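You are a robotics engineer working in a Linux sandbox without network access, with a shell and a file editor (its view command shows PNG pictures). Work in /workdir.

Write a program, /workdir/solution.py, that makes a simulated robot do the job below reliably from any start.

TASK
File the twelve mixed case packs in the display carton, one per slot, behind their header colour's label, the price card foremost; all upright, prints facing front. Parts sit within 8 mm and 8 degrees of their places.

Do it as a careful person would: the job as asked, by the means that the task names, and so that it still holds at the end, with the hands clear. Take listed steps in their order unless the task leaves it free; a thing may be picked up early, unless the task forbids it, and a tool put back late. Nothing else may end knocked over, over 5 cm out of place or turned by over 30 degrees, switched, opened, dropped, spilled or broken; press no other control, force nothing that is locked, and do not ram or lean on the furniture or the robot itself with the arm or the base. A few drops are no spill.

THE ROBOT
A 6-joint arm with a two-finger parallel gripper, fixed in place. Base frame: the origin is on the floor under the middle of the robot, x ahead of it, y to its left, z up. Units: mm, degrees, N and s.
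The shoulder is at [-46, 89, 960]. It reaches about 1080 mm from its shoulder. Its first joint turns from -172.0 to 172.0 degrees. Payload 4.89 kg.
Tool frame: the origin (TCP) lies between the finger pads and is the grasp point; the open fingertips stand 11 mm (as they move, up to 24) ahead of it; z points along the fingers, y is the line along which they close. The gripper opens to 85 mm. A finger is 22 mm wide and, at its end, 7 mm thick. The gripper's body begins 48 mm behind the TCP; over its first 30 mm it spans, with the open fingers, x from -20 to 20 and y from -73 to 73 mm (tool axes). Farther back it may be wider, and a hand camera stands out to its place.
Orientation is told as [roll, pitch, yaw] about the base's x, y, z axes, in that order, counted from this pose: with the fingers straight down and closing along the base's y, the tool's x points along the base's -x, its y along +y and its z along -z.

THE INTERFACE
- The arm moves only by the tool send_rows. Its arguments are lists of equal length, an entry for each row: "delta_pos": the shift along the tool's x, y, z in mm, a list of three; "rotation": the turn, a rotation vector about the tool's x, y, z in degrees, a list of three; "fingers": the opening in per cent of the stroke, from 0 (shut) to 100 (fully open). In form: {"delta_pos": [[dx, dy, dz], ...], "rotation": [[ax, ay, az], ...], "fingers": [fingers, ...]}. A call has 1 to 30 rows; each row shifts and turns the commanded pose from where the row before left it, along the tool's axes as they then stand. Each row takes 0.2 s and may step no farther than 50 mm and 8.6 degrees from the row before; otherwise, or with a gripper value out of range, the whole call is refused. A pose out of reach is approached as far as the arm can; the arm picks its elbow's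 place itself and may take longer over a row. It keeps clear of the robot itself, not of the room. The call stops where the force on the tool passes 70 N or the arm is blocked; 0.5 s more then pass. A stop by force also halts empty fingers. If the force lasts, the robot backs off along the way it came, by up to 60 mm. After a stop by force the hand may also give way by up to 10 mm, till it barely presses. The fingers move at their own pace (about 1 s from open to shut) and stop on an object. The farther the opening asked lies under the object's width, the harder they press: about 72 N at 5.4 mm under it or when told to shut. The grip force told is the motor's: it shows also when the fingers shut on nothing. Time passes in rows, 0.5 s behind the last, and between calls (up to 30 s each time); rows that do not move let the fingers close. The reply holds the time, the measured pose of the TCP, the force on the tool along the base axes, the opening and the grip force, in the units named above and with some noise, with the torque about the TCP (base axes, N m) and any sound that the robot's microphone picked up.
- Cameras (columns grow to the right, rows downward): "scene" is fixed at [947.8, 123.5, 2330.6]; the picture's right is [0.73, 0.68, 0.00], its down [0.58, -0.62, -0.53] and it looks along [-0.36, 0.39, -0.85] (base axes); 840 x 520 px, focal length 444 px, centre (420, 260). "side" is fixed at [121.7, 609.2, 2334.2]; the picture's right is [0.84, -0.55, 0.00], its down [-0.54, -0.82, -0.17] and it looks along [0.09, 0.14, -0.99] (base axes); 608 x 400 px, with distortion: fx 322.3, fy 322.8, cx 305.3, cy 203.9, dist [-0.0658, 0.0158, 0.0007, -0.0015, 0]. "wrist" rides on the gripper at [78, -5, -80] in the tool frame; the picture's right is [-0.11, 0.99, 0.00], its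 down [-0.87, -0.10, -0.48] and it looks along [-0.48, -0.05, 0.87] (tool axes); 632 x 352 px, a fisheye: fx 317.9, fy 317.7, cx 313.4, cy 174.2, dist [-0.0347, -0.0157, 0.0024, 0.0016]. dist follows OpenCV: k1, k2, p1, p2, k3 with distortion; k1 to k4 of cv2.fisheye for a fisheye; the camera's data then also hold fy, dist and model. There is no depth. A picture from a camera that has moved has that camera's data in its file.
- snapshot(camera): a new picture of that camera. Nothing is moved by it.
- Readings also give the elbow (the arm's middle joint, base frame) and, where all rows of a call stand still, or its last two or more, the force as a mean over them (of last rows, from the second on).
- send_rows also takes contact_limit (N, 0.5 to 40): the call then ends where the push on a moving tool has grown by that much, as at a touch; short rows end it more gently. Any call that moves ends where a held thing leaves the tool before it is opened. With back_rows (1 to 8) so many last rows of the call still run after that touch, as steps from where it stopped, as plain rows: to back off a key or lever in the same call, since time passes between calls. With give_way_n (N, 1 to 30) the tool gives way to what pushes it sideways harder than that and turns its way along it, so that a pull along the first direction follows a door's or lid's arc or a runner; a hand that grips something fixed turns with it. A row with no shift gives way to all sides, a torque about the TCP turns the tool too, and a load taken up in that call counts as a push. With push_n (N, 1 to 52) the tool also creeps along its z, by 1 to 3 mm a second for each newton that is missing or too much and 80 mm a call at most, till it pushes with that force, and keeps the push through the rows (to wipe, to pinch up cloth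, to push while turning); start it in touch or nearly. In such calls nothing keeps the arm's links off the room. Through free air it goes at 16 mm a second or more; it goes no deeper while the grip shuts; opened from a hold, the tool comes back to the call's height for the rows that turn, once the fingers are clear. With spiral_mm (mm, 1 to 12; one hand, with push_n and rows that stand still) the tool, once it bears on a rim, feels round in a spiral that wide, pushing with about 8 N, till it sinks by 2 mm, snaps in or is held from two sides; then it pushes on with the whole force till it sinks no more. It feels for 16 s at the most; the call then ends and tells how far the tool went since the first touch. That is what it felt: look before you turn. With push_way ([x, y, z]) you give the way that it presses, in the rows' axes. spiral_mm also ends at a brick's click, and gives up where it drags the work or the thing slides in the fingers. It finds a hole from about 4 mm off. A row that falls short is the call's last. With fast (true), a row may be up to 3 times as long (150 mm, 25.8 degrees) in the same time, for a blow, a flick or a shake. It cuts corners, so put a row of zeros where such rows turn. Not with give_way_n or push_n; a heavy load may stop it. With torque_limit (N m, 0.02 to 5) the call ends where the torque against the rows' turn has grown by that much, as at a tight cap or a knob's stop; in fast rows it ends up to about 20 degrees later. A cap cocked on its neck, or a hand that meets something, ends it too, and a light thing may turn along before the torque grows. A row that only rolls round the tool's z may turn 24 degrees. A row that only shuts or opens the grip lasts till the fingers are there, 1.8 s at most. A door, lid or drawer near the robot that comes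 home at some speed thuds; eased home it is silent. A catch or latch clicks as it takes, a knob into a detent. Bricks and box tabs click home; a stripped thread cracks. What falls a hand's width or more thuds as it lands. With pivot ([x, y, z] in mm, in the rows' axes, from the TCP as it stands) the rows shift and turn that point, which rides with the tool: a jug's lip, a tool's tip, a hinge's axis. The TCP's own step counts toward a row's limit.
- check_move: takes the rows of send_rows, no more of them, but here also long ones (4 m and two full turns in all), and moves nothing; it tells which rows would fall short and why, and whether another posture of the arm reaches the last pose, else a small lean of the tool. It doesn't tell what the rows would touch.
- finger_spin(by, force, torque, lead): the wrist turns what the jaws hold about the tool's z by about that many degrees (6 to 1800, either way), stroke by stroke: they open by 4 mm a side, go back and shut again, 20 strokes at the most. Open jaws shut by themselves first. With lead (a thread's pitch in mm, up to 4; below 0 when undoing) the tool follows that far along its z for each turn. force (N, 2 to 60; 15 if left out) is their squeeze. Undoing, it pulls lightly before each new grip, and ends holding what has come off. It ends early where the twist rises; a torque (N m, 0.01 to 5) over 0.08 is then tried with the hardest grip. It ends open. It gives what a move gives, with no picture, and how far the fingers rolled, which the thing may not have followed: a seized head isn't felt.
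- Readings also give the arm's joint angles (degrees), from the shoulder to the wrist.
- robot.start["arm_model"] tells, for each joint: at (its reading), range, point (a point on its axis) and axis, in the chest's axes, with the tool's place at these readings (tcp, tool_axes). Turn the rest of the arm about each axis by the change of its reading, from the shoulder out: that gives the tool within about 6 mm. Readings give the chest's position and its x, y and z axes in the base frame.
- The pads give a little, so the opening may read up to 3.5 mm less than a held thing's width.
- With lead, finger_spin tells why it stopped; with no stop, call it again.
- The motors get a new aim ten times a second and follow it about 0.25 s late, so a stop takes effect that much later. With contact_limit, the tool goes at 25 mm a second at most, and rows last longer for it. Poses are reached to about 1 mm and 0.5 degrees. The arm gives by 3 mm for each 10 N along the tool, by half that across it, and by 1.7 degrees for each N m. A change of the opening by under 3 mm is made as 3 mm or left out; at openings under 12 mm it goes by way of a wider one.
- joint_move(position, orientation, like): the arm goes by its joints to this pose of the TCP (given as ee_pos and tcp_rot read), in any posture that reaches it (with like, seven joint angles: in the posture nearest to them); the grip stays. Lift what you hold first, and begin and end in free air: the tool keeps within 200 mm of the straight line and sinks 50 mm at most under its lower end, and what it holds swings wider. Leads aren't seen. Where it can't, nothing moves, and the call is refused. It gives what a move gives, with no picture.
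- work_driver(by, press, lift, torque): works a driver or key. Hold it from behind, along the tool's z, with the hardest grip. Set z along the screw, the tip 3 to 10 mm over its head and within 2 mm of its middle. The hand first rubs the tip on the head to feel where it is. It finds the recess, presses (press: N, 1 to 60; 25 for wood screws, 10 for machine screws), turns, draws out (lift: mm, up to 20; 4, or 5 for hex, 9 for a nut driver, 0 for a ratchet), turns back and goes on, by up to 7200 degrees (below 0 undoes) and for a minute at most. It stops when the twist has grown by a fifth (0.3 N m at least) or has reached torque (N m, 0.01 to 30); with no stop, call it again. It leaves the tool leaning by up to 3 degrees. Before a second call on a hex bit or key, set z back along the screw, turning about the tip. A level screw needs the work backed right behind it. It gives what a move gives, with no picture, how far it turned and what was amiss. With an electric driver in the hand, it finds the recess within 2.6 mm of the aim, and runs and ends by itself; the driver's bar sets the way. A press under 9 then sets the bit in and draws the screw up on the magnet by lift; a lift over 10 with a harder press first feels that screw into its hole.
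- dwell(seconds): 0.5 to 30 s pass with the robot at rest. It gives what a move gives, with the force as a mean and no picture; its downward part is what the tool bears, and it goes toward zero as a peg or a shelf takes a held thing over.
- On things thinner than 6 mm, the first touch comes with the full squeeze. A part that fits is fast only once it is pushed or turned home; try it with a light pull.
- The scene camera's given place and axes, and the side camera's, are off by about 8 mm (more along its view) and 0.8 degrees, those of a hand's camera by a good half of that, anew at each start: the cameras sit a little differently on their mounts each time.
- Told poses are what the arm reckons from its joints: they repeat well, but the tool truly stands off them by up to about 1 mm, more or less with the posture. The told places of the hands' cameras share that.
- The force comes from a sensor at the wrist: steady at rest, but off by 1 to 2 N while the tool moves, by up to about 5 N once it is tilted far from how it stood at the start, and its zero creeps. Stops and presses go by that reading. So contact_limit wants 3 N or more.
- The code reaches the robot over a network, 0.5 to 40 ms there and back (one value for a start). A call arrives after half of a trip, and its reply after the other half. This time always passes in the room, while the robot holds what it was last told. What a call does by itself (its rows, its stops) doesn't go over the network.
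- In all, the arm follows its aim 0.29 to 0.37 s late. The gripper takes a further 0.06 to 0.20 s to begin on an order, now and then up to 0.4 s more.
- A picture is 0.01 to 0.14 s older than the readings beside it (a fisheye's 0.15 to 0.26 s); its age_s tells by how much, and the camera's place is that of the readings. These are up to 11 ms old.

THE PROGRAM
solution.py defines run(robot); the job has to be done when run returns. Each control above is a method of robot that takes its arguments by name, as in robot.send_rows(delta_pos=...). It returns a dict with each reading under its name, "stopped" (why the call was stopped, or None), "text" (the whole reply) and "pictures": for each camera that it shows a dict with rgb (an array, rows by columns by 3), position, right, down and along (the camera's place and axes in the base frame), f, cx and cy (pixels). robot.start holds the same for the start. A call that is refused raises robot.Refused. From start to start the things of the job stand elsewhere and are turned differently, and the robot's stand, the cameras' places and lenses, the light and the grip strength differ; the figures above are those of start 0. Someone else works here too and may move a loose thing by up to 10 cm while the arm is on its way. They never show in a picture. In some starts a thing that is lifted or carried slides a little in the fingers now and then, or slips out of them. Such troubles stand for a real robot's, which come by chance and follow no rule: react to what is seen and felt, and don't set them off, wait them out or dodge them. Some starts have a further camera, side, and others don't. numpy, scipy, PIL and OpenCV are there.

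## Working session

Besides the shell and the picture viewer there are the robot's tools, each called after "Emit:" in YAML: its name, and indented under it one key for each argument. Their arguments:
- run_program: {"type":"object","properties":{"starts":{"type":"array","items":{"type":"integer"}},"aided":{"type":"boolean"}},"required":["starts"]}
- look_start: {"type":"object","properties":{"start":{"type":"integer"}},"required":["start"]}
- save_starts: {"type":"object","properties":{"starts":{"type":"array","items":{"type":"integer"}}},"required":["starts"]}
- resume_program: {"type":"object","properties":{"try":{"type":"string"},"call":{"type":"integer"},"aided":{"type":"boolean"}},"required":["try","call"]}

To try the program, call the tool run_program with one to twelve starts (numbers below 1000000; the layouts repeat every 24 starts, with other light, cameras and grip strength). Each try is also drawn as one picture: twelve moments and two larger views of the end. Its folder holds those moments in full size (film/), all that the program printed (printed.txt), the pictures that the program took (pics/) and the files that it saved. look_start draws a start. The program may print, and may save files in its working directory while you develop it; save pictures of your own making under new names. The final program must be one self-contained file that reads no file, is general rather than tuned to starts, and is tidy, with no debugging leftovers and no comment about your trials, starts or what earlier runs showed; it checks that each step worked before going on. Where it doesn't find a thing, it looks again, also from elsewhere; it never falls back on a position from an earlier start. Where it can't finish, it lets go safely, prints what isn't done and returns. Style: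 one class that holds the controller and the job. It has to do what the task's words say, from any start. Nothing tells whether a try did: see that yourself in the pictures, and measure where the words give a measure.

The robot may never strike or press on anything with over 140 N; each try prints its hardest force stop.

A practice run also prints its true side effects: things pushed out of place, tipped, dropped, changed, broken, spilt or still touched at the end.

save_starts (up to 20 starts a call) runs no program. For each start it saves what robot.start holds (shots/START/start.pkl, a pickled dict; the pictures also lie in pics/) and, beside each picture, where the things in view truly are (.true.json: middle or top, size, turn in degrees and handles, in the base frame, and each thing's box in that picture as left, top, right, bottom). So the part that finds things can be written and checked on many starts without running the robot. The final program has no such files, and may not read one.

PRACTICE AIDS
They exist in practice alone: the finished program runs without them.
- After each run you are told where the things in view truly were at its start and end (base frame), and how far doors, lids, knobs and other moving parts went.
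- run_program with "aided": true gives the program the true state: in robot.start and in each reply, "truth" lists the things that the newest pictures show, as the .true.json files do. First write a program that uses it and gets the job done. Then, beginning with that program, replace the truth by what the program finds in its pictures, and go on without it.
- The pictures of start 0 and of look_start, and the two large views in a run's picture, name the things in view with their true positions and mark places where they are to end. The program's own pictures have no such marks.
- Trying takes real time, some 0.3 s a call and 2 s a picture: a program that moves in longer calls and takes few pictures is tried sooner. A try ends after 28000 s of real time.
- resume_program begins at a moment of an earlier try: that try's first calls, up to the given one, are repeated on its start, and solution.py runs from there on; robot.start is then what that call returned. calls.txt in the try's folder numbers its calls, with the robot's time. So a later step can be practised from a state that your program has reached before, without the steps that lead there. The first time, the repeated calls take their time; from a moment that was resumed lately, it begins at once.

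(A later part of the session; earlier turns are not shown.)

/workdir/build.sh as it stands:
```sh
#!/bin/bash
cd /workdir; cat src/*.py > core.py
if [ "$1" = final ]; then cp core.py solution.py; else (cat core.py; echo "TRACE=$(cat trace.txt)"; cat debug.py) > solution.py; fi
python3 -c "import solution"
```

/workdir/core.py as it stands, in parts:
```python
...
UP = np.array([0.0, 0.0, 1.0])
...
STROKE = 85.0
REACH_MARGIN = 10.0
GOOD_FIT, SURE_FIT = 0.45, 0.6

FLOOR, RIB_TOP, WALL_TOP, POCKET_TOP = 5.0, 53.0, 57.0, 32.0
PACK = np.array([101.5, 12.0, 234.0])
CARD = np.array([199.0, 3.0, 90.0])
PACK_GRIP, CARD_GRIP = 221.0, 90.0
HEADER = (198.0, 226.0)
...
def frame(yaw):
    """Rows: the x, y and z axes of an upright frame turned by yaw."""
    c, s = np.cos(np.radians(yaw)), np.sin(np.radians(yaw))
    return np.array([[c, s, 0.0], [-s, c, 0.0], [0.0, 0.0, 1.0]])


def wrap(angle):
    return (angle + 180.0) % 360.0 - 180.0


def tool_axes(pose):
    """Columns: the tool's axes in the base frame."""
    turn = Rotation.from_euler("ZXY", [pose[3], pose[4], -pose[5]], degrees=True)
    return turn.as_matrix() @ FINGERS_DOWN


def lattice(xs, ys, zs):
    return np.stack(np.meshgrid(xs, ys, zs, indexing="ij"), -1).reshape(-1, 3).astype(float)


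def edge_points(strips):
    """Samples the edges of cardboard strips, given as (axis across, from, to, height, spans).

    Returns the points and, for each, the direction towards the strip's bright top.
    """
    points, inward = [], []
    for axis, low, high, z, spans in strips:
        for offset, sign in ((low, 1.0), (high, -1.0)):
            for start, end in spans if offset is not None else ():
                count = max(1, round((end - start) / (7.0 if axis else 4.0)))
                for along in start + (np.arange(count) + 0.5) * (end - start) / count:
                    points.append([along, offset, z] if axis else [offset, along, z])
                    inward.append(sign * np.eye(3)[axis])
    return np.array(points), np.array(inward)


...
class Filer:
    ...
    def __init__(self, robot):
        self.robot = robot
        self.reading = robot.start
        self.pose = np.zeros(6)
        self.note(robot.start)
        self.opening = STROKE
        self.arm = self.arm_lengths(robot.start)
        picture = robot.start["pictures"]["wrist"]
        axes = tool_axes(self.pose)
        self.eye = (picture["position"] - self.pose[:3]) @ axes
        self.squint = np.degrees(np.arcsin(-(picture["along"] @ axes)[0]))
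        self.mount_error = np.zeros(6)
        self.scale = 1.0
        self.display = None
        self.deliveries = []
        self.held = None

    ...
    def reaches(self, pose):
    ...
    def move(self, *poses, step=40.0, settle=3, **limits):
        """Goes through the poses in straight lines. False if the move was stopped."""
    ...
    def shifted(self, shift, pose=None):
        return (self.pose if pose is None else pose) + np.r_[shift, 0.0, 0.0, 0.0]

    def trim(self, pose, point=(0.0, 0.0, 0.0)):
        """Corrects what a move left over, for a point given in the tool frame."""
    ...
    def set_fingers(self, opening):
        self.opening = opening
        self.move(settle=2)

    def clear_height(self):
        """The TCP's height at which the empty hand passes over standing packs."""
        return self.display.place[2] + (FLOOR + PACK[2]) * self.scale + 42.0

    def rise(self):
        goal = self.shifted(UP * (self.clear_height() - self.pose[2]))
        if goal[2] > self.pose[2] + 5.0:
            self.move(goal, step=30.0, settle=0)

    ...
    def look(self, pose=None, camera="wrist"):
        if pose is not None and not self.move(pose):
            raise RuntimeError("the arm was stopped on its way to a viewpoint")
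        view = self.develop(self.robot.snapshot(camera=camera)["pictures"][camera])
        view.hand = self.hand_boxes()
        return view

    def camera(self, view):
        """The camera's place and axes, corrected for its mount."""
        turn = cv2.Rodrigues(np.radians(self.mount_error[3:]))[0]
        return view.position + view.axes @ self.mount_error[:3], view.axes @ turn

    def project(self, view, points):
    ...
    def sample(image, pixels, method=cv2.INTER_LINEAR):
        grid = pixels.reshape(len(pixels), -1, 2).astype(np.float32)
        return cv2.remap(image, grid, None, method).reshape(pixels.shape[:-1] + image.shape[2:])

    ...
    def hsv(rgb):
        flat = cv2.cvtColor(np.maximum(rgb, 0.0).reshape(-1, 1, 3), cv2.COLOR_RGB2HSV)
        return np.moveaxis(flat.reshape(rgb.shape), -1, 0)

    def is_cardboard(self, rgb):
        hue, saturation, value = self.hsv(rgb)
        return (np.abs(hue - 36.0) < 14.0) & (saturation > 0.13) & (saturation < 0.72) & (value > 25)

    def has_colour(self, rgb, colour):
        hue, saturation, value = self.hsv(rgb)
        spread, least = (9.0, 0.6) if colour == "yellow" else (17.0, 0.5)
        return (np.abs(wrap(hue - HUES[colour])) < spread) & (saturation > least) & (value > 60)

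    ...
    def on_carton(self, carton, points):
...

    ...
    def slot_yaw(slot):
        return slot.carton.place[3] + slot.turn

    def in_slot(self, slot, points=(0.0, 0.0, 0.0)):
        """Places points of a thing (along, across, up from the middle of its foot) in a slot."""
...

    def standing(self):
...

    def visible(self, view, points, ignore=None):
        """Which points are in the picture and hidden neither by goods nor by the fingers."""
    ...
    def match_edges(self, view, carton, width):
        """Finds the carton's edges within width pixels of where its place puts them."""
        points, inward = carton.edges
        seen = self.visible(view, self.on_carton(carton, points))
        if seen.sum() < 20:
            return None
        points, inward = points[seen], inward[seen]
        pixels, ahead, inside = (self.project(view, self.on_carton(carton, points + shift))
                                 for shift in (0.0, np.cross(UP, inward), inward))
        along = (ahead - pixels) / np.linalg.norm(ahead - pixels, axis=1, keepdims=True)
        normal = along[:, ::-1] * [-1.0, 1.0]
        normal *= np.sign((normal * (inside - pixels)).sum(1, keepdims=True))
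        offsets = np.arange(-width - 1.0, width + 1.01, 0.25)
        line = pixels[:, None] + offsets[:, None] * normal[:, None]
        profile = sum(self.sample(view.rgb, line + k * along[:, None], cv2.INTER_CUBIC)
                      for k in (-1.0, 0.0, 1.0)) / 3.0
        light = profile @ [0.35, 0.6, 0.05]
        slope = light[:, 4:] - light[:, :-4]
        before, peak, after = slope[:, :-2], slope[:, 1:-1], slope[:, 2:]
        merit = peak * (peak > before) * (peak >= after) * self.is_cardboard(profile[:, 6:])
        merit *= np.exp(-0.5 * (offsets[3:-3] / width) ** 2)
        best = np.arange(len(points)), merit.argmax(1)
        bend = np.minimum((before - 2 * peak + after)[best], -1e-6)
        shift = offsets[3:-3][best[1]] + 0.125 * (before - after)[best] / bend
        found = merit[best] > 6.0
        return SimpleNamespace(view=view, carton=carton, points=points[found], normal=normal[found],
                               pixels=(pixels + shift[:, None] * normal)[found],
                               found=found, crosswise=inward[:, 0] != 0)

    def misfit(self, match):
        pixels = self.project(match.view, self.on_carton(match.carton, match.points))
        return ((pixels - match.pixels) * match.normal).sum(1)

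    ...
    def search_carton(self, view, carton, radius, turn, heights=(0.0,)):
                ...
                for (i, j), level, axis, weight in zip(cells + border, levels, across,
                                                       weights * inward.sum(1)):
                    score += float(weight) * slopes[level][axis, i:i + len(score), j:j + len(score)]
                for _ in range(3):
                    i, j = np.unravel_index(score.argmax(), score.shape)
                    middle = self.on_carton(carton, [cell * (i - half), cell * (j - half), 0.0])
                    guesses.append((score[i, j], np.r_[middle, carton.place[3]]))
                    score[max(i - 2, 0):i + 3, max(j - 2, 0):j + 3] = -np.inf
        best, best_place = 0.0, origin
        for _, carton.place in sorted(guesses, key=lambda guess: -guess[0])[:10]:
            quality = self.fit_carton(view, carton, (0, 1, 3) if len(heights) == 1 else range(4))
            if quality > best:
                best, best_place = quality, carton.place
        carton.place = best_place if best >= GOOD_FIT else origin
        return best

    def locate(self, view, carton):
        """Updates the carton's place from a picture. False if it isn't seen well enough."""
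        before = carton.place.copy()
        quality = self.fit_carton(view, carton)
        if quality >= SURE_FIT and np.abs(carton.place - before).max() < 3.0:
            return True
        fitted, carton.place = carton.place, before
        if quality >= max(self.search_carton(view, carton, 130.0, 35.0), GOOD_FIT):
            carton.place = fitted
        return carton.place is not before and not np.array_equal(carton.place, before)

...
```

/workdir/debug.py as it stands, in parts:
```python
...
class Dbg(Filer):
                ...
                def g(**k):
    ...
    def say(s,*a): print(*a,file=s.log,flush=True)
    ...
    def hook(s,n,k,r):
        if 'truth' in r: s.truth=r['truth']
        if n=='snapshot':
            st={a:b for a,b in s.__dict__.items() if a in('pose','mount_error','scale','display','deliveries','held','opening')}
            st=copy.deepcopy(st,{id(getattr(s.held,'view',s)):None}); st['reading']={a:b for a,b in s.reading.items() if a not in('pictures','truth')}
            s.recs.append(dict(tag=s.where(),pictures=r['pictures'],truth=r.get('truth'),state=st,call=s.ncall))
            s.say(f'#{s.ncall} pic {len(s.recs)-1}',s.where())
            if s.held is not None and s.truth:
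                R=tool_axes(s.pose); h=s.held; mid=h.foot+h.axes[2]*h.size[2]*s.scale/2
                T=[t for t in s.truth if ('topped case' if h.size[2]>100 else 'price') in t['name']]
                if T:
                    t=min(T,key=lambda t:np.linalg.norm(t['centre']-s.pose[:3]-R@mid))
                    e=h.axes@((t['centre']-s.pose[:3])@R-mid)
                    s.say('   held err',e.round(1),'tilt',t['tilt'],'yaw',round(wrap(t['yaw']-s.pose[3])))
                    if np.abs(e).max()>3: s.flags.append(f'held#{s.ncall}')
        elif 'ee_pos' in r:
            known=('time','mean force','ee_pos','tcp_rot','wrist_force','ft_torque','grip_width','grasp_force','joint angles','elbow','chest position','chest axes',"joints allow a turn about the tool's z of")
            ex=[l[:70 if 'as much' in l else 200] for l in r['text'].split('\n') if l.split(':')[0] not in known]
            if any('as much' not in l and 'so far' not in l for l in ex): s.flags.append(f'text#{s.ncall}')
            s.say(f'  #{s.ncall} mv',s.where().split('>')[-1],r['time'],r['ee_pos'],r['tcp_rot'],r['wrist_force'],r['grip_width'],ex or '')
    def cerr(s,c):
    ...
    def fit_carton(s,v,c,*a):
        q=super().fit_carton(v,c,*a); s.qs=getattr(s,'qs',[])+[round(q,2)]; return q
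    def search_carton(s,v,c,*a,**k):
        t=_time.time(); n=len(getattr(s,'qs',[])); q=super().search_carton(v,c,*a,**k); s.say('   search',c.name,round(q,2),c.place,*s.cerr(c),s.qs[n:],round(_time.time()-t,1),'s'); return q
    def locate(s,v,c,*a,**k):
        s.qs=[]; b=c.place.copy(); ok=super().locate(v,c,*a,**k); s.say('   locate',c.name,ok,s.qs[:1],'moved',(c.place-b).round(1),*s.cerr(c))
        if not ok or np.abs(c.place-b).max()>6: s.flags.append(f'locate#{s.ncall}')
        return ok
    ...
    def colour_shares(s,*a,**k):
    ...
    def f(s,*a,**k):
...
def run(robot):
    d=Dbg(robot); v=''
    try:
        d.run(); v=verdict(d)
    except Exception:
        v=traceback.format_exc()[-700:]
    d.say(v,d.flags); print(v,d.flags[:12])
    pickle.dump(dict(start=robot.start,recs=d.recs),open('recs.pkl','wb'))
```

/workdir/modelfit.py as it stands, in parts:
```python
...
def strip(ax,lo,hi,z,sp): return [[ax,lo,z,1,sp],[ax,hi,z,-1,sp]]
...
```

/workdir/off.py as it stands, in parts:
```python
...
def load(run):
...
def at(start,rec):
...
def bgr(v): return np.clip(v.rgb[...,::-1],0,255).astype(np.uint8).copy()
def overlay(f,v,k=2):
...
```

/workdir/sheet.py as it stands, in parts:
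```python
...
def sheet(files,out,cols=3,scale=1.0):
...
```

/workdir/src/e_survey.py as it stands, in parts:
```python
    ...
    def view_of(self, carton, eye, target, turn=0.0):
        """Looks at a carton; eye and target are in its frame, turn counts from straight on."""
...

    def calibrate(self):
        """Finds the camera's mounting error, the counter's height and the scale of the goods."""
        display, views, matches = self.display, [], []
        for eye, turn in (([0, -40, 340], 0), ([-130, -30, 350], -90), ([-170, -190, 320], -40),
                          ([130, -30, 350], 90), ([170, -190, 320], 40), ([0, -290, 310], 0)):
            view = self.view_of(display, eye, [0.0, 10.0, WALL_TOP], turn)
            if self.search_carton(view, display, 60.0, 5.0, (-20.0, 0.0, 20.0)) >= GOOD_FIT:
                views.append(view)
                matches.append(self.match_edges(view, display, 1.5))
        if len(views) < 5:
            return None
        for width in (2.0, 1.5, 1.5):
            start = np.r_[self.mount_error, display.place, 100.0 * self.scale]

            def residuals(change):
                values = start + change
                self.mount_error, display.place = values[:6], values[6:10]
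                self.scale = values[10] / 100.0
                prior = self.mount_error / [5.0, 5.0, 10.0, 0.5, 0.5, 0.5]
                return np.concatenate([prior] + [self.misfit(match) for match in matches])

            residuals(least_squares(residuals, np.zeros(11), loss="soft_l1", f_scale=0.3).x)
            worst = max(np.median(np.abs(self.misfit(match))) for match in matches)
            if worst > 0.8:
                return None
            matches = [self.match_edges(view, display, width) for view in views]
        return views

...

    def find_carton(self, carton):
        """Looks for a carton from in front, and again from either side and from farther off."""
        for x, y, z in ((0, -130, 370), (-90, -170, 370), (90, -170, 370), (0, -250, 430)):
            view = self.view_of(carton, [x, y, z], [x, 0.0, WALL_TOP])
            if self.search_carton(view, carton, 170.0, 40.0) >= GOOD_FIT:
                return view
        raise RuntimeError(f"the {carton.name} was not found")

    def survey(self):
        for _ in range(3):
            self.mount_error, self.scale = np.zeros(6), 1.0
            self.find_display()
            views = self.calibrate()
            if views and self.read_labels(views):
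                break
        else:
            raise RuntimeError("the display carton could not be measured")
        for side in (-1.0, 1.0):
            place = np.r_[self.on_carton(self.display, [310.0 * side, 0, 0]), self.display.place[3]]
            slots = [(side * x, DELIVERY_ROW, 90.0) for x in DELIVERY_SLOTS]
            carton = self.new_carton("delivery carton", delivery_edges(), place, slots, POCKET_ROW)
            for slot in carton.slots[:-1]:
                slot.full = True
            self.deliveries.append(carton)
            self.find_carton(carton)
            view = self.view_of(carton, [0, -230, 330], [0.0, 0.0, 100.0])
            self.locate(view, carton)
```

```bash
cd /workdir; for s in 17 18 23; do grep -v ' mv \| pic ' runs/007_start$s/log.txt | sed 's/display carton/D/; s/delivery carton/C/' | cut -c1-150 | head -17; echo; done; grep -h 'CAL\|deliv' runs/007_start4/log.txt
```

```text
   -> likely_bearing [] 45.0
   search D 0.88 [498.74 508.75 777.43 -36.06] err [ -9.5 -14.6  28.4  -0.1] [0.88, 0.88, 0.55, 0.53, 0.52, 0.55, 0.28, 0.27, 0.88, 0.88] 5.1 s
   search D 0.96 [505.73 512.96 777.82 -35.96] err [-6.3 -7.1 28.8  0. ] [0.96, 0.38, 0.59, 0.96, 0.35, 0.96, 0.59, 0.59, 0.36, 0.36] 0.3 s
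   search D 0.96 [507.78 528.8  775.82 -35.88] err [-13.9   7.   26.8   0.1] [0.96, 0.43, 0.59, 0.96, 0.96, 0.3, 0.37, 0.39, 0.59, 0.96] 0.3 s
   search D 0.88 [492.54 517.21 769.02 -35.99] err [-19.5 -11.4  20.    0. ] [0.88, 0.88, 0.88, 0.88, 0.43, 0.88, 0.26, 0.29, 0.88, 0.88] 0.3 s
   search D 0.97 [523.05 501.1  774.66 -35.81] err [14.7 -6.6 25.7  0.2] [0.96, 0.55, 0.26, 0.17, 0.55, 0.36, 0.97, 0.97, 0.24, 0.96] 0.3 s
   search D 0.88 [511.88 491.37 768.76 -35.66] err [ 11.2 -21.   19.8   0.3] [0.88, 0.87, 0.53, 0.86, 0.37, 0.25, 0.87, 0.87, 0.87, 0.86] 0.3 s
   search D 0.87 [496.3  498.83 767.72 -35.89] err [ -5.7 -24.1  18.7   0.1] [0.86, 0.57, 0.86, 0.86, 0.56, 0.57, 0.86, 0.57, 0.87, 0.31] 0.3 s
CAL True [-3.    1.45 19.66 -0.42 -0.49  0.21] 1.0279216128145638 [516.6  515.2  748.87 -36.24] err [ 1.2  1.1 -0.1 -0.2] [[336.0, 163.0, 58.0]] [0.16
   shares ['survey'] {'yellow': 0.98, 'teal': 0.0, 'pink': 0.0}
   shares ['survey'] {'yellow': 0.0, 'teal': 0.0, 'pink': 0.69}
   shares ['survey'] {'yellow': 0.0, 'teal': 0.6, 'pink': 0.0}
   search C 0.86 [271.12 725.   748.87 -50.31] err [-0.1  1.5 -0.1 -0.3] [0.86, 0.86, 0.47, 0.44, 0.63, 0.44, 0.36, 0.37, 0.21, 0.2] 0.4 s
   locate C True [0.87] moved [-0.4 -0.5  0.  -0.1] err [ 0.1  0.8 -0.1 -0.4]
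   search C 0.68 [739.07 285.65 748.87 -45.59] err [ 0.3  1.2 -0.1 -0.6] [0.43, 0.41, 0.4, 0.68, 0.22, 0.24, 0.24, 0.0, 0.23, 0.18] 0.4 s
   search C 0.49 [737.87 284.5  748.87 -45.7 ] err [ 0.3 -0.4 -0.1 -0.7] [0.48, 0.38, 0.19, 0.47, 0.17, 0.49, 0.16, 0.18, 0.16, 0.17] 0.3 s
   locate C True [0.48] moved [-1.2 -1.2  0.  -0.1] err [ 0.3 -0.4 -0.1 -0.7]

   -> likely_bearing [] 66.0
   search D 0.77 [530.07 524.24 720.37 -33.18] [0.38, 0.28, 0.77, 0.26, 0.38, 0.42, 0.33, 0.44, 0.27, 0.38] 5.1 s
   search D 0.17 [530.07 524.24 720.37 -33.18] err [ 24.2  12.5 -24.6  -0.2] [0.1, 0.09, 0.04, 0.08, 0.09, 0.08, 0.05, 0.06, 0.06, 0.17] 0.3 s
   search D 0.31 [530.07 524.24 720.37 -33.18] err [ 24.2  12.5 -24.6  -0.2] [0.11, 0.2, 0.19, 0.1, 0.1, 0.31, 0.16, 0.24, 0.06, 0.15] 0.3 s
   search D 0.36 [530.07 524.24 720.37 -33.18] err [ 24.2  12.5 -24.6  -0.2] [0.3, 0.25, 0.27, 0.28, 0.2, 0.28, 0.36, 0.28, 0.21, 0.34] 0.3 s
   search D 0.35 [530.07 524.24 720.37 -33.18] err [ 24.2  12.5 -24.6  -0.2] [0.33, 0.18, 0.35, 0.1, 0.3, 0.29, 0.28, 0.19, 0.18, 0.14] 0.3 s
   search D 0.38 [530.07 524.24 720.37 -33.18] err [ 24.2  12.5 -24.6  -0.2] [0.38, 0.22, 0.22, 0.27, 0.11, 0.15, 0.21, 0.14, 0.35, 0.28] 0.3 s
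   search D 0.47 [514.76 540.52 725.72 -33.08] err [  2.5  17.7 -19.3  -0.1] [0.25, 0.26, 0.29, 0.25, 0.26, 0.47, 0.17, 0.25, 0.17, 0.25] 0.3 s
CAL False [0. 0. 0. 0. 0. 0.] 1.0 [514.76 540.52 725.72 -33.08] err [  2.5  17.7 -19.3  -0.1] [[306.0, 148.0, 53.0]] []
   -> likely_bearing [] 66.0
   search D 0.71 [529.92 524.05 720.47 -33.19] [0.35, 0.71, 0.4, 0.19, 0.47, 0.39, 0.26, 0.35, 0.22, 0.35] 2.7 s
   search D 0.27 [529.92 524.05 720.47 -33.19] err [ 24.1  12.3 -24.5  -0.2] [0.19, 0.26, 0.27, 0.12, 0.09, 0.12, 0.11, 0.1, 0.22, 0.12] 0.3 s
   search D 0.34 [529.92 524.05 720.47 -33.19] err [ 24.1  12.3 -24.5  -0.2] [0.26, 0.16, 0.25, 0.34, 0.21, 0.31, 0.26, 0.34, 0.25, 0.26] 0.3 s
   search D 0.44 [529.92 524.05 720.47 -33.19] err [ 24.1  12.3 -24.5  -0.2] [0.27, 0.36, 0.29, 0.34, 0.44, 0.26, 0.33, 0.31, 0.23, 0.24] 0.3 s
   search D 0.26 [529.92 524.05 720.47 -33.19] err [ 24.1  12.3 -24.5  -0.2] [0.14, 0.26, 0.11, 0.22, 0.13, 0.11, 0.16, 0.16, 0.2, 0.26] 0.3 s
   search D 0.38 [529.92 524.05 720.47 -33.19] err [ 24.1  12.3 -24.5  -0.2] [0.38, 0.31, 0.29, 0.18, 0.21, 0.32, 0.15, 0.21, 0.28, 0.31] 0.3 s
   search D 0.4 [529.92 524.05 720.47 -33.19] err [ 24.1  12.3 -24.5  -0.2] [0.23, 0.28, 0.28, 0.3, 0.28, 0.29, 0.26, 0.4, 0.25, 0.28] 0.3 s

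   -> likely_bearing [] 41.0
   search D 0.65 [645.89 487.06 723.35 -42.44] [0.65, 0.46, 0.64, 0.46, 0.27, 0.29, 0.21, 0.31, 0.3, 0.32] 4.7 s
   search D 0.83 [640.63 484.97 733.67 -42.28] err [ 0.8 -8.8 -7.3 -0.3] [0.27, 0.36, 0.27, 0.26, 0.34, 0.19, 0.83, 0.15, 0.27, 0.3] 0.3 s
   search D 0.91 [641.09 496.46 730.81 -42.35] err [ -6.6  -0.  -10.2  -0.4] [0.91, 0.91, 0.38, 0.91, 0.9, 0.56, 0.56, 0.39, 0.54, 0.37] 0.3 s
   search D 0.37 [641.09 496.46 730.81 -42.35] err [ -6.6  -0.  -10.2  -0.4] [0.36, 0.31, 0.32, 0.37, 0.24, 0.29, 0.23, 0.25, 0.23, 0.2] 0.3 s
   search D 0.93 [652.73 488.4  730.93 -42.27] err [  7.4   1.9 -10.1  -0.3] [0.92, 0.92, 0.4, 0.92, 0.55, 0.55, 0.45, 0.93, 0.92, 0.6] 0.3 s
   search D 0.38 [652.73 488.4  730.93 -42.27] err [  7.4   1.9 -10.1  -0.3] [0.24, 0.28, 0.25, 0.3, 0.38, 0.3, 0.18, 0.21, 0.15, 0.14] 0.3 s
   search D 0.67 [645.59 490.43 727.18 -42.47] err [  0.8  -1.4 -13.8  -0.5] [0.4, 0.67, 0.23, 0.3, 0.16, 0.31, 0.37, 0.29, 0.67, 0.34] 0.3 s
CAL False [0. 0. 0. 0. 0. 0.] 1.0 [645.59 490.43 727.18 -42.47] err [  0.8  -1.4 -13.8  -0.5] [[321.0, 156.0, 55.0]] []
   -> likely_bearing [] 41.0
   search D 0.52 [645.02 486.97 724.45 -42.5 ] [0.52, 0.17, 0.31, 0.23, 0.29, 0.46, 0.14, 0.18, 0.2, 0.31] 2.7 s
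   search D 0.89 [640.71 485.01 733.78 -42.28] err [ 0.8 -8.7 -7.2 -0.3] [0.89, 0.89, 0.89, 0.37, 0.89, 0.31, 0.89, 0.38, 0.29, 0.3] 0.3 s
   search D 0.77 [641.11 496.45 730.49 -42.37] err [ -6.6  -0.  -10.5  -0.4] [0.24, 0.34, 0.24, 0.77, 0.35, 0.24, 0.13, 0.22, 0.27, 0.29] 0.3 s
   search D 0.79 [643.81 490.15 726.54 -42.55] err [ -0.4  -2.8 -14.5  -0.6] [0.79, 0.34, 0.3, 0.79, 0.79, 0.21, 0.15, 0.26, 0.79, 0.18] 0.3 s
   search D 0.48 [673.99 512.23 730.94 -42.25] err [  7.1  33.8 -10.1  -0.3] [0.36, 0.36, 0.32, 0.36, 0.22, 0.17, 0.3, 0.33, 0.29, 0.48] 0.3 s
   search D 0.84 [646.58 489.11 727.5  -42.14] err [  2.4  -1.8 -13.5  -0.1] [0.84, 0.43, 0.28, 0.29, 0.3, 0.83, 0.26, 0.35, 0.22, 0.15] 0.3 s
   search D 0.65 [645.66 490.24 727.27 -42.5 ] err [  0.9  -1.5 -13.7  -0.5] [0.33, 0.33, 0.29, 0.65, 0.16, 0.64, 0.2, 0.4, 0.31, 0.28] 0.3 s

CAL True [-1.64 -0.5  -0.05  0.17 -0.3   0.46] 1.0053400161160857 [697.14 446.34 744.52 -51.43] err [-0.2  0.3 -0.5 -0.4] [[330.0, 160.0, 57.0]] [0.4, 0.37, 0.33, 0.34, 0.31, 0.26]
   search delivery carton 0.79 [533.48 694.71 744.52 -51.32] err [-0.1 -0.6 -0.5 -0.3] [0.79, 0.46, 0.46, 0.79, 0.79, 0.44, 0.44, 0.34, 0.36, 0.35] 0.5 s
   locate delivery carton True [0.72] moved [-0.8 -0.   0.   0. ] err [-0.6 -1.2 -0.5 -0.3]
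   search delivery carton 0.54 [869.   207.72 744.52 -49.89] err [-0.6  0.5 -0.5  0.1] [0.27, 0.48, 0.34, 0.48, 0.54, 0.54, 0.32, 0.04, 0.24, 0.16] 0.4 s
   search delivery carton 0.5 [867.1  206.19 744.52 -49.78] err [-0.6 -2.  -0.5  0.2] [0.49, 0.3, 0.29, 0.5, 0.48, 0.27, 0.18, 0.23, 0.08, 0.27] 0.3 s
   locate delivery carton True [0.49] moved [-1.9 -1.5  0.   0.1] err [-0.6 -2.  -0.5  0.2]
```

```bash
cd /workdir && python3 - <<'E'
from off import *
ims=[]
for r,i in ((18,1),(23,3),(4,1)):
    st,R=load(f'runs/007_start{r}');f,v=at(st,R[i])
    if r==4: g,_=at(st,R[7]);f.mount_error,f.scale,f.display=g.mount_error,g.scale,g.display
    ims+=[R[i]['pictures']['wrist']['rgb'][::-1,::-1,::-1],(bgr(v)*f.is_cardboard(v.rgb)[...,None])[::-1,::-1]]
    if r==4: o=overlay(f,v,3)
sheet(ims[0::2]+ims[1::2],'tmp/s.png',3)
a=cv2.imread('tmp/s.png');cv2.imwrite('tmp/s.png',np.vstack([a,o[200:900]]))
E
```

```text
(no output)
```

View /workdir/tmp/s.png

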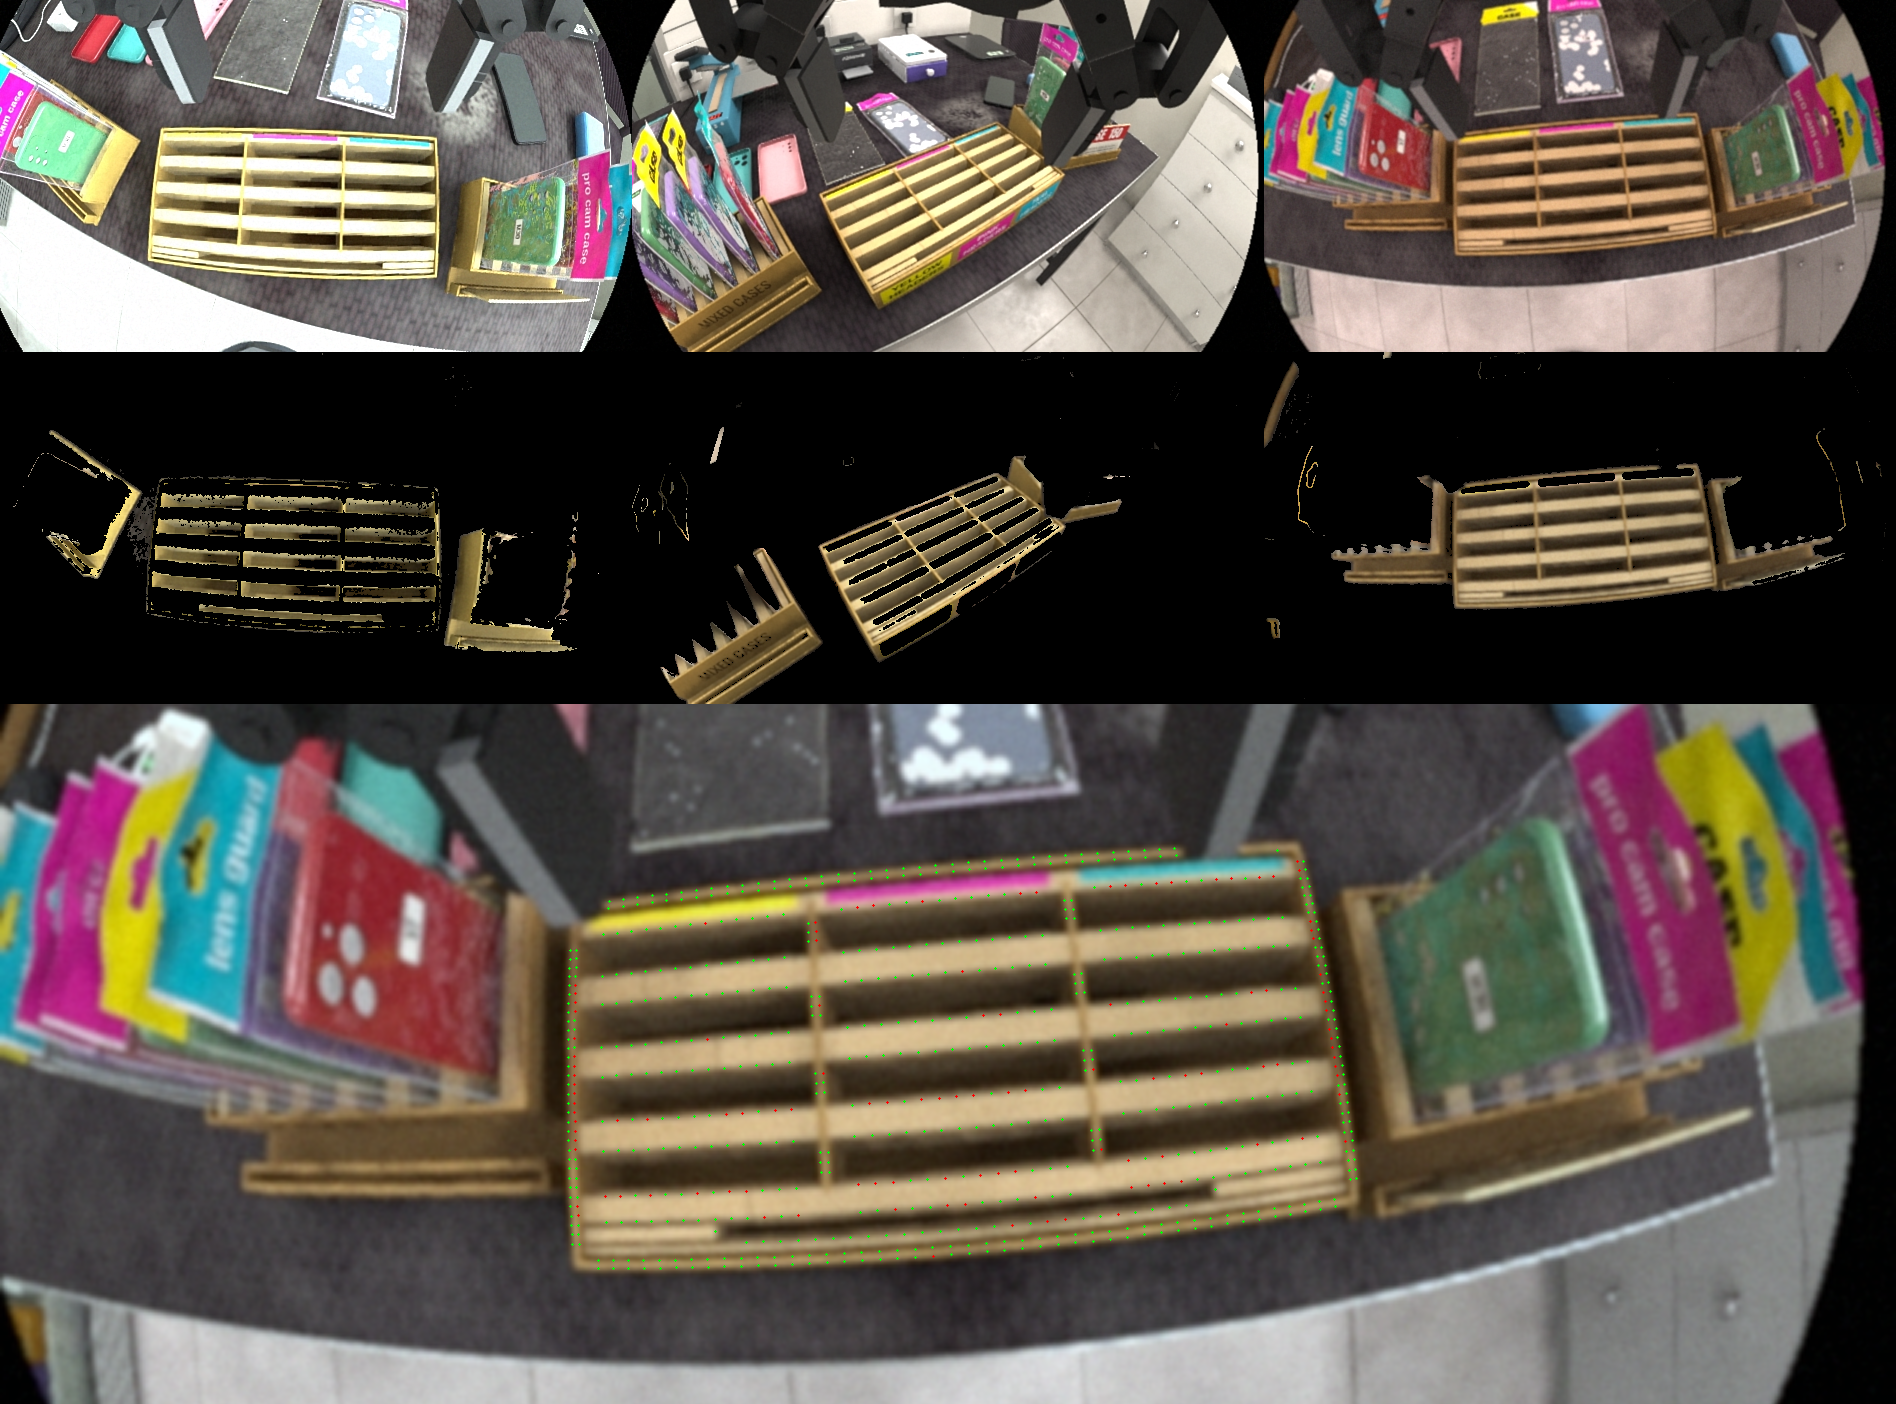

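```bash
cd /workdir && cat > ed.py <<'E'
def sub(f,a,b,n=1):
    p='/workdir/'+(f if f.endswith('.py') else f'src/{f}.py');s=open(p).read()
    assert s.count(a)>=1 and (n==0 or s.count(a)==n),(f,s.count(a),a[:60])
    open(p,'w').write(s.replace(a,b))
def func(f,name,new):
    import re
    p=f'/workdir/src/{f}.py';s=open(p).read()
    m=re.search(r'^( *)def '+name+r'\(',s,re.M);ind=m.group(1)
    e=re.search(r'^'+ind+r'(def |@|# ---|class )',s[m.end():],re.M)
    end=m.end()+e.start() if e else len(s)
    open(p,'w').write(s[:m.start()]+(new.strip('\n')+('\n\n' if ind else '\n\n\n') if new else '')+s[end:])
E
python3 - <<'E'
from ed import *
func('c_cam','is_cardboard','''
    def is_cardboard(self, rgb):
        """Brown, or so bright that the picture's clipping has bleached it."""
        hue, saturation, value = self.hsv(rgb)
        brown = (np.abs(hue - 37.0) < 16.0) & (saturation > 0.12) & (value > 25)
        bleached = (value > 232) & ((np.abs(hue - 50.0) < 25.0) | (saturation < 0.12))
        return (brown | bleached) & (saturation < 0.72)
''')
sub('a_head','''    Returns the points and, for each, the direction towards the strip's bright top.
    """
    points, inward = [], []''','''    Returns the points, the directions towards their strips' bright tops, and which strips are thin.
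    """
    points, inward, thin = [], [], []''')
sub('a_head','''    return np.array(points), np.array(inward)''','''                    thin.append(int(None not in (low, high) and high - low < 4.0))
    return np.array(points), np.array(inward), np.array(thin)''')
sub('a_head','''        self.scale = 1.0''','''        self.bloom = np.array([0.1, 0.3])
        self.scale = 1.0''')
sub('a_head','GOOD_FIT, SURE_FIT = 0.45, 0.6','GOOD_FIT = 0.5')
sub('d_carton','''        points, inward = carton.edges
        seen = self.visible(view, self.on_carton(carton, points))
        if seen.sum() < 20:
            return None
        points, inward = points[seen], inward[seen]
''','''        seen = self.visible(view, self.on_carton(carton, carton.edges[0]))
        if seen.sum() < 20:
            return None
        points, inward, thin = (part[seen] for part in carton.edges)
''')
sub('d_carton','found=found, crosswise','thin=thin[found], found=found, crosswise')
sub('d_carton','''    def misfit(self, match):
''','''    def misfit(self, match):
        """In pixels, less the bloom by which blur widens a bright strip."""
''')
sub('d_carton','* match.normal).sum(1)','* match.normal).sum(1) - self.bloom[match.thin]')
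sub('d_carton','        points, inward = carton.edges\n','        points, inward, _ = carton.edges\n')
sub('d_carton','''        best, best_place = 0.0, origin
        for _, carton.place in sorted(guesses, key=lambda guess: -guess[0])[:10]:
            quality = self.fit_carton(view, carton, (0, 1, 3) if len(heights) == 1 else range(4))
            if quality > best:
                best, best_place = quality, carton.place
        carton.place = best_place if best >= GOOD_FIT else origin
        return best
''','''        guesses.sort(key=lambda guess: -guess[0])
        fits = []
        for carton.place in [origin.copy()] + [place for _, place in guesses[:10]]:
            quality = self.fit_carton(view, carton, (0, 1, 3) if len(heights) == 1 else range(4))
            unmoved = np.abs(carton.place - origin).max() < 5.0
            fits.append((quality + 0.1 * unmoved, quality, carton.place))
        _, quality, place = max(fits, key=lambda fit: fit[0])
        carton.place = place if quality >= GOOD_FIT else origin
        return quality
''')
func('d_carton','locate','''
    def locate(self, view, carton):
        """Updates the carton's place from a picture. False if it isn't seen well enough."""
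        return self.search_carton(view, carton, 130.0, 35.0) >= GOOD_FIT
''')
sub('e_survey','display.place, 100.0 * self.scale]','display.place, 100.0 * self.scale, self.bloom]')
sub('e_survey','self.scale = values[10] / 100.0','self.scale, self.bloom = values[10] / 100.0, values[11:]')
sub('e_survey','np.zeros(11)','0.0 * start')
sub('e_survey','''            for slot in carton.slots[:-1]:
                slot.full = True''','''            for slot in carton.slots:
                slot.full = True''')
sub('e_survey','''            view = self.view_of(carton, [0, -230, 330], [0.0, 0.0, 100.0])
            self.locate(view, carton)
''','''            pocket = carton.slots[-1]
            view = self.fresh_view(carton, [0.0, -280.0, 320.0], [0.0, -20.0, 90.0])
            pocket.full = self.card_share(view, pocket) > 0.3
''')
sub('e_survey','''    def survey(self):''','''    def fresh_view(self, carton, eye, target, turn=0.0):
        """A picture from the given side, with the carton's place measured in it."""
        for attempt in range(4):
            before = carton.place.copy()
            view = self.view_of(carton, np.add(eye, [0.0, -15.0 * attempt, 0.0]), target, turn)
            if not self.locate(view, carton):
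                self.find_carton(carton)
            elif np.abs(carton.place - before).max() < 15.0:
                return view
        raise RuntimeError(f"the {carton.name} could not be measured")

    def card_share(self, view, slot):
        """How much of the card's red heading is seen over a slot."""
        heading = self.in_slot(slot, lattice(np.arange(-96.0, 97.0, 3.0), -1.5, np.arange(52.0, 88.0, 3.0)))
        rgb = self.sample(view.rgb, self.project(view, heading))[self.visible(view, heading, slot)]
        hue, saturation, _ = self.hsv(rgb)
        return np.mean((np.abs(wrap(hue)) < 16.0) & (saturation > 0.4))

    def survey(self):''')
E
cat > src/f_job.py <<'E'
    # ---------------------------------------------------------------- handling

    def read_pack(self, view, slot):
        """The header's colour (None if no pack is there) and whether the print faces the camera."""
        header = lattice(np.arange(-42.0, 43.0, 3.0), 0.0, np.arange(*HEADER, 2.0))
        shares = self.colour_shares([view], self.in_slot(slot, header), slot)
        colour = max(shares, key=shares.get)
        face = self.in_slot(slot, lattice(np.arange(-28.0, 29.0, 2.0), 0.0, np.arange(90.0, 165.0, 2.0)))
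        rgb = self.sample(view.rgb, self.project(view, face))[self.visible(view, face, slot)]
        _, saturation, _ = self.hsv(rgb)
        printed = np.mean((saturation > 0.2) & ~self.is_cardboard(rgb))
        return colour if shares[colour] > 0.3 else None, printed

    def inspect(self, slot):
        """Reads a pack from the emptied end of its carton."""
        side = np.sign(slot.carton.slots[0].x)
        view = self.fresh_view(slot.carton, [slot.x + 170.0 * side, -115.0, 345.0],
                               [slot.x, slot.y, 130.0], 50.0 * side)
        colour, printed = self.read_pack(view, slot)
        return colour, side if printed > 0.35 else -side

    def grasp(self, slot, yaw, along=0.0):
        """Takes what stands in the slot by its top edge, along from the middle."""
        is_pack = slot.size is PACK
        height = PACK_GRIP if is_pack else CARD_GRIP
        for aside in (0.0, 2.5, -2.5, 5.0, -5.0):
            self.opening = 34.0 * self.scale - 7.0 if is_pack else 18.0
            x = slot.x if slot.turn else slot.x + along
            self.fresh_view(slot.carton, [x, slot.y - 80.0, 350.0], [x, slot.y + 10.0, WALL_TOP])
            pose = np.r_[self.in_slot(slot, [along, aside, height]), self.slot_yaw(slot) + yaw, 0, 0]
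            while not self.reaches(self.shifted(UP * (WALL_TOP + 8.0) * self.scale, pose)):
                pose[5] += 1.0
                if pose[5] > 30.0:
                    return False
            above = self.shifted(UP * 42.0, pose)
            self.move(self.shifted(UP * (self.clear_height() - pose[2]), pose), settle=0)
            if self.move(above, **({} if is_pack else {"contact_limit": 4.0})):
                self.trim(above)
                if self.move(pose, contact_limit=4.0, settle=1):
                    axes, tilt = tool_axes(self.pose), self.pose[5]
                    foot = (self.in_slot(slot) - self.pose[:3]) @ axes * [1.0, 0.0, 1.0]
                    self.set_fingers(0.0)
                    if self.is_holding():
                        own = frame(0.0) @ tool_axes([0, 0, 0, 0, 0, tilt])
                        self.held = SimpleNamespace(size=slot.size, foot=foot, axes=own, tilt=tilt)
                        slot.full = False
                        self.held.view = self.look()
                        return True
                    self.set_fingers(20.0)
            self.rise()
        return False

    def is_holding(self):
        return 0.8 < self.reading["grip_width"] < 6.0

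    def holding_pose(self, foot, yaw):
        """The pose that has the held thing's foot at a point; it leans only as reach demands."""
        inward = np.sign(frame(yaw)[1] @ foot)
        for lean in np.arange(0.0, 15.0, 0.5):
            pose = np.array([0.0, 0.0, 0.0, yaw, inward * lean, self.held.tilt])
            pose[:3] = foot - tool_axes(pose) @ self.held.foot
            if self.reaches(pose):
                break
        return pose

    def carry(self, source, target, turn):
        display, yaw = self.display, self.pose[3]
        low, high = WALL_TOP + 8.0, CARD[2] + 14.0
        lift = high if source.carton.slots[-1].full else low
        if not self.move(self.shifted(UP * lift * self.scale), step=20.0):
            return False
        self.look()
        corners = np.concatenate([self.in_slot(slot, lattice([-51, 51], [-12, 12], 0))
                                  for slot in self.standing() + [source]
                                  if slot.carton in (display, source.carton) and slot.size is PACK])
        back = frame(display.place[3])[1]
        lane = (corners @ back).min() - 72.0 * self.scale
        height = high if display.slots[-1].full else low
        start, end = self.in_slot(source, UP * lift), self.in_slot(target, UP * height)
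        front = -frame(source.carton.place[3])[1]
        out = start + front * (lane - start @ back) / (front @ back)
        final = self.slot_yaw(target) + turn
        route = [(out, yaw), (np.r_[out[:2], max(out[2], end[2])], yaw), (end + back * (lane - end @ back), final),
                 (end, final), (self.in_slot(target, UP * low), final)]
        return self.move(*(self.holding_pose(*stop) for stop in route))

    def insert(self, slot, turn):
        for along, across in ((0, 0), (0, 0), (1.5, 0), (-1.5, 0), (0, 2), (0, -2), (3, 0), (-3, 0)):
            self.locate(self.look(), slot.carton)
            over, home = (self.holding_pose(self.in_slot(slot, [along, across, z]), self.slot_yaw(slot) + turn)
                          for z in (WALL_TOP + 2.0, -0.5))
            self.move(over)
            self.trim(over, self.held.foot)
            self.move(self.pose + home - over, contact_limit=4.0, settle=0)
            foot = self.pose[:3] + tool_axes(self.pose) @ self.held.foot
            if not self.is_holding():
                return False
            if (foot - self.in_slot(slot))[2] < 20.0:
                return True
            self.move(self.shifted(UP * 12.0))
        return False

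    def release(self):
        self.set_fingers(16.0)
        self.held = None
        self.rise()
        self.opening = STROKE

    # ---------------------------------------------------------------- the job

    def file_card(self):
        pocket = next(c.slots[-1] for c in self.deliveries if c.slots[-1].full)
        side = np.sign(pocket.carton.slots[0].x)
        nearest = max([side * slot.x for slot in pocket.carton.slots[:-1] if slot.full], default=-99)
        target = self.display.slots[-1]
        if not (self.grasp(pocket, 0.0, side * max(0.0, nearest + 48.0)) and self.carry(pocket, target, 0.0)
                and self.insert(target, 0.0)):
            raise RuntimeError("card")
        target.full = True
        self.release()
        self.card_share(self.fresh_view(self.display, [0.0, -280.0, 320.0], [0.0, -20.0, 90.0]), target)

    def run(self):
        self.survey()
        while True:
            waiting = [[slot for slot in carton.slots[:-1] if slot.full] for carton in self.deliveries]
            with_card = [w for w, c in zip(waiting, self.deliveries) if c.slots[-1].full]
            if with_card and len(with_card[0]) <= 2:
                self.file_card()
                continue
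            queue = with_card[0] if with_card else max(waiting, key=len)
            if not queue:
                break
            source = queue[0]
            colour, facing = self.inspect(source)
            target = next(s for s in self.display.slots if s.colour == colour and not s.full)
            if with_card and target.y < 0:
                self.file_card()
                continue
            turn = 0.0 if facing > 0 else 180.0
            if not (self.grasp(source, 0.0) and self.carry(source, target, turn) and self.insert(target, turn)):
                raise RuntimeError("pack")
            target.full = True
            self.release()
            view = self.fresh_view(self.display, [target.x, target.y - 190.0, 345.0], [target.x, target.y, 120.0])
            self.read_pack(view, target)

E
python3 - <<'E'
from ed import *
sub('f_job','if slot.carton in (display, source.carton) and','if (slot.carton is display or slot.carton is source.carton) and')
sub('debug.py',"        v=traceback.format_exc()[-700:]\n","""        v=traceback.format_exc(); d.say(v); v=v[-150:]
        d.robot.dwell(seconds=1)
        for c in ('wrist','scene','side'): d.robot.snapshot(camera=c)
""")
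sub('debug.py',"s.say('   search',c.name,round(q,2),c.place,*s.cerr(c),s.qs[n:],round(_time.time()-t,1),'s'); return q","s.say('   search',c.name[:3],round(q,2),'moved',(c.place-b).round(1),*s.cerr(c),'2nd',max([0]+[x for x,p in s.qs[n:] if abs(p-c.place).max()>5])); return q")
sub('debug.py',"t=_time.time(); n=","b=c.place.copy(); n=")
sub('debug.py',"+[round(q,2)]","+[(round(q,2),c.place.copy())]")
sub('debug.py',"; s.say('   locate',c.name,ok,s.qs[:1],'moved',(c.place-b).round(1),*s.cerr(c))","")
sub('debug.py',"'mount_error','scale'","'mount_error','bloom','scale'")
E
echo "['likely_bearing','read_pack','card_share','grasp','carry','insert']" > trace.txt; ./build.sh
```

```text
(no output)
```

Emit:
run_program:
  starts: [18,4]
  aided: true

```text
start 18: the program ran to its end; ended at 254 s after 146 calls; force stops 0; side effects: none; picture: runs/008_start18/film.png
truly, at the start (base frame, mm): yellow-topped case pack middle [275.0, 757.0, 859.0], turned 30.0 degrees; teal-topped case pack middle [291.0, 730.0, 859.0], turned 30.0 degrees; pink-topped case pack middle [243.0, 811.0, 859.0], turned 30.0 degrees; pink-topped case pack middle [310.0, 698.0, 859.0], turned 30.0 degrees; yellow-topped case pack middle [259.0, 784.0, 859.0], turned 30.0 degrees; teal-topped case pack middle [230.0, 834.0, 859.0], turned 30.0 degrees; pink-topped case pack middle [677.0, 387.0, 859.0], turned -132.0 degrees; yellow-topped case pack middle [771.0, 304.0, 859.0], turned -132.0 degrees; teal-topped case pack middle [724.0, 346.0, 859.0], turned -132.0 degrees; yellow-topped case pack middle [747.0, 325.0, 859.0], turned -132.0 degrees; teal-topped case pack middle [701.0, 366.0, 859.0], turned -132.0 degrees; pink-topped case pack middle [794.0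, 283.0, 859.0], turned -132.0 degrees; price card middle [686.0, 275.0, 792.0], turned -42.0 degrees; display carton middle [503.0, 527.0, 772.0], turned -33.0 degrees; delivery carton middle [727.0, 321.0, 772.0], turned -42.0 degrees
truly, at the end (base frame, mm): yellow-topped case pack middle [275.0, 757.0, 859.0], turned 30.0 degrees; teal-topped case pack middle [291.0, 730.0, 859.0], turned 30.0 degrees; pink-topped case pack middle [243.0, 811.0, 859.0], turned 30.0 degrees; pink-topped case pack middle [310.0, 698.0, 859.0], turned 30.0 degrees; yellow-topped case pack middle [259.0, 784.0, 859.0], turned 30.0 degrees; teal-topped case pack middle [230.0, 834.0, 859.0], turned 30.0 degrees; pink-topped case pack middle [530.0, 568.0, 859.0], turned -33.0 degrees; yellow-topped case pack middle [771.0, 303.0, 859.0], turned -132.0 degrees; teal-topped case pack middle [601.0, 492.0, 859.0], turned -33.0 degrees; yellow-topped case pack middle [446.0, 623.0, 859.0], turned -33.0 degrees; teal-topped case pack middle [615.0, 513.0, 859.0], turned -33.0 degrees; pink-topped case pack middle [794.0, 283.0, 859.0], turned -132.0 degrees; price card middle [470.0, 476.0, 792.0], turned -33.0 degrees; delivery carton middle [254.0, 760.0, 772.0], turned -60.0 degrees; display carton middle [503.0, 527.0, 772.0], turned -33.0 degrees; bare phone case middle [502.0, 838.0, 751.0], turned -52.0 degrees
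   ~~~~~^^
  File "solution.py", line 711, in run
    target = next(s for s in self.display.slots if s.colour == colour and not s.full)
StopIteration
 ['locate#19']

start 4: the program ran to its end; ended at 242 s after 156 calls; force stops 0; side effects: filed b6 is still touched; picture: runs/008_start4/film.png
truly, at the start (base frame, mm): yellow-topped case pack middle [496.0, 770.0, 868.0], turned 39.0 degrees; teal-topped case pack middle [514.0, 748.0, 868.0], turned 39.0 degrees; pink-topped case pack middle [539.0, 717.0, 868.0], turned 39.0 degrees; pink-topped case pack middle [556.0, 695.0, 868.0], turned 39.0 degrees; yellow-topped case pack middle [578.0, 669.0, 868.0], turned 39.0 degrees; teal-topped case pack middle [599.0, 642.0, 868.0], turned 39.0 degrees; pink-topped case pack middle [826.0, 286.0, 868.0], turned -140.0 degrees; yellow-topped case pack middle [852.0, 255.0, 868.0], turned -140.0 degrees; teal-topped case pack middle [870.0, 234.0, 868.0], turned -140.0 degrees; yellow-topped case pack middle [917.0, 178.0, 868.0], turned 40.0 degrees; teal-topped case pack middle [935.0, 156.0, 868.0], turned -140.0 degrees; pink-topped case pack middle [896.0, 203.0, 868.0], turned 40.0 degrees; price card middle [818.0, 165.0, 795.0], turned -50.0 degrees
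truly, at the end (base frame, mm): yellow-topped case pack middle [496.0, 770.0, 868.0], turned 39.0 degrees; teal-topped case pack middle [514.0, 748.0, 868.0], turned 39.0 degrees; pink-topped case pack middle [539.0, 717.0, 868.0], turned 39.0 degrees; pink-topped case pack middle [556.0, 695.0, 868.0], turned 39.0 degrees; yellow-topped case pack middle [578.0, 669.0, 868.0], turned 39.0 degrees; teal-topped case pack middle [599.0, 642.0, 868.0], turned 39.0 degrees; pink-topped case pack middle [737.0, 477.0, 867.0], turned -51.0 degrees; yellow-topped case pack middle [669.0, 562.0, 867.0], turned -51.0 degrees; teal-topped case pack middle [813.0, 399.0, 867.0], turned -51.0 degrees; yellow-topped case pack middle [917.0, 178.0, 868.0], turned 40.0 degrees; teal-topped case pack middle [935.0, 156.0, 868.0], turned -140.0 degrees; pink-topped case pack middle [716.0, 460.0, 927.0], turned -51.0 degrees; price card middle [820.0, 166.0, 795.0], turned -50.0 degrees; display carton middle [698.0, 445.0, 774.0], turned -51.0 degrees; packed phone case middle [907.0, 586.0, 751.0], turned -49.0 degrees; empty yellow-topped sleeve middle [819.0, 677.0, 747.0]
.py", line 802, in run
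    d.run(); v=verdict(d)
    ~~~~~^^
  File "solution.py", line 717, in run
    raise RuntimeError("pack")
RuntimeError: pack
 ['locate#25', 'held#84', 'held#122', 'held#129', 'held#136', 'held#142', 'held#148']
```

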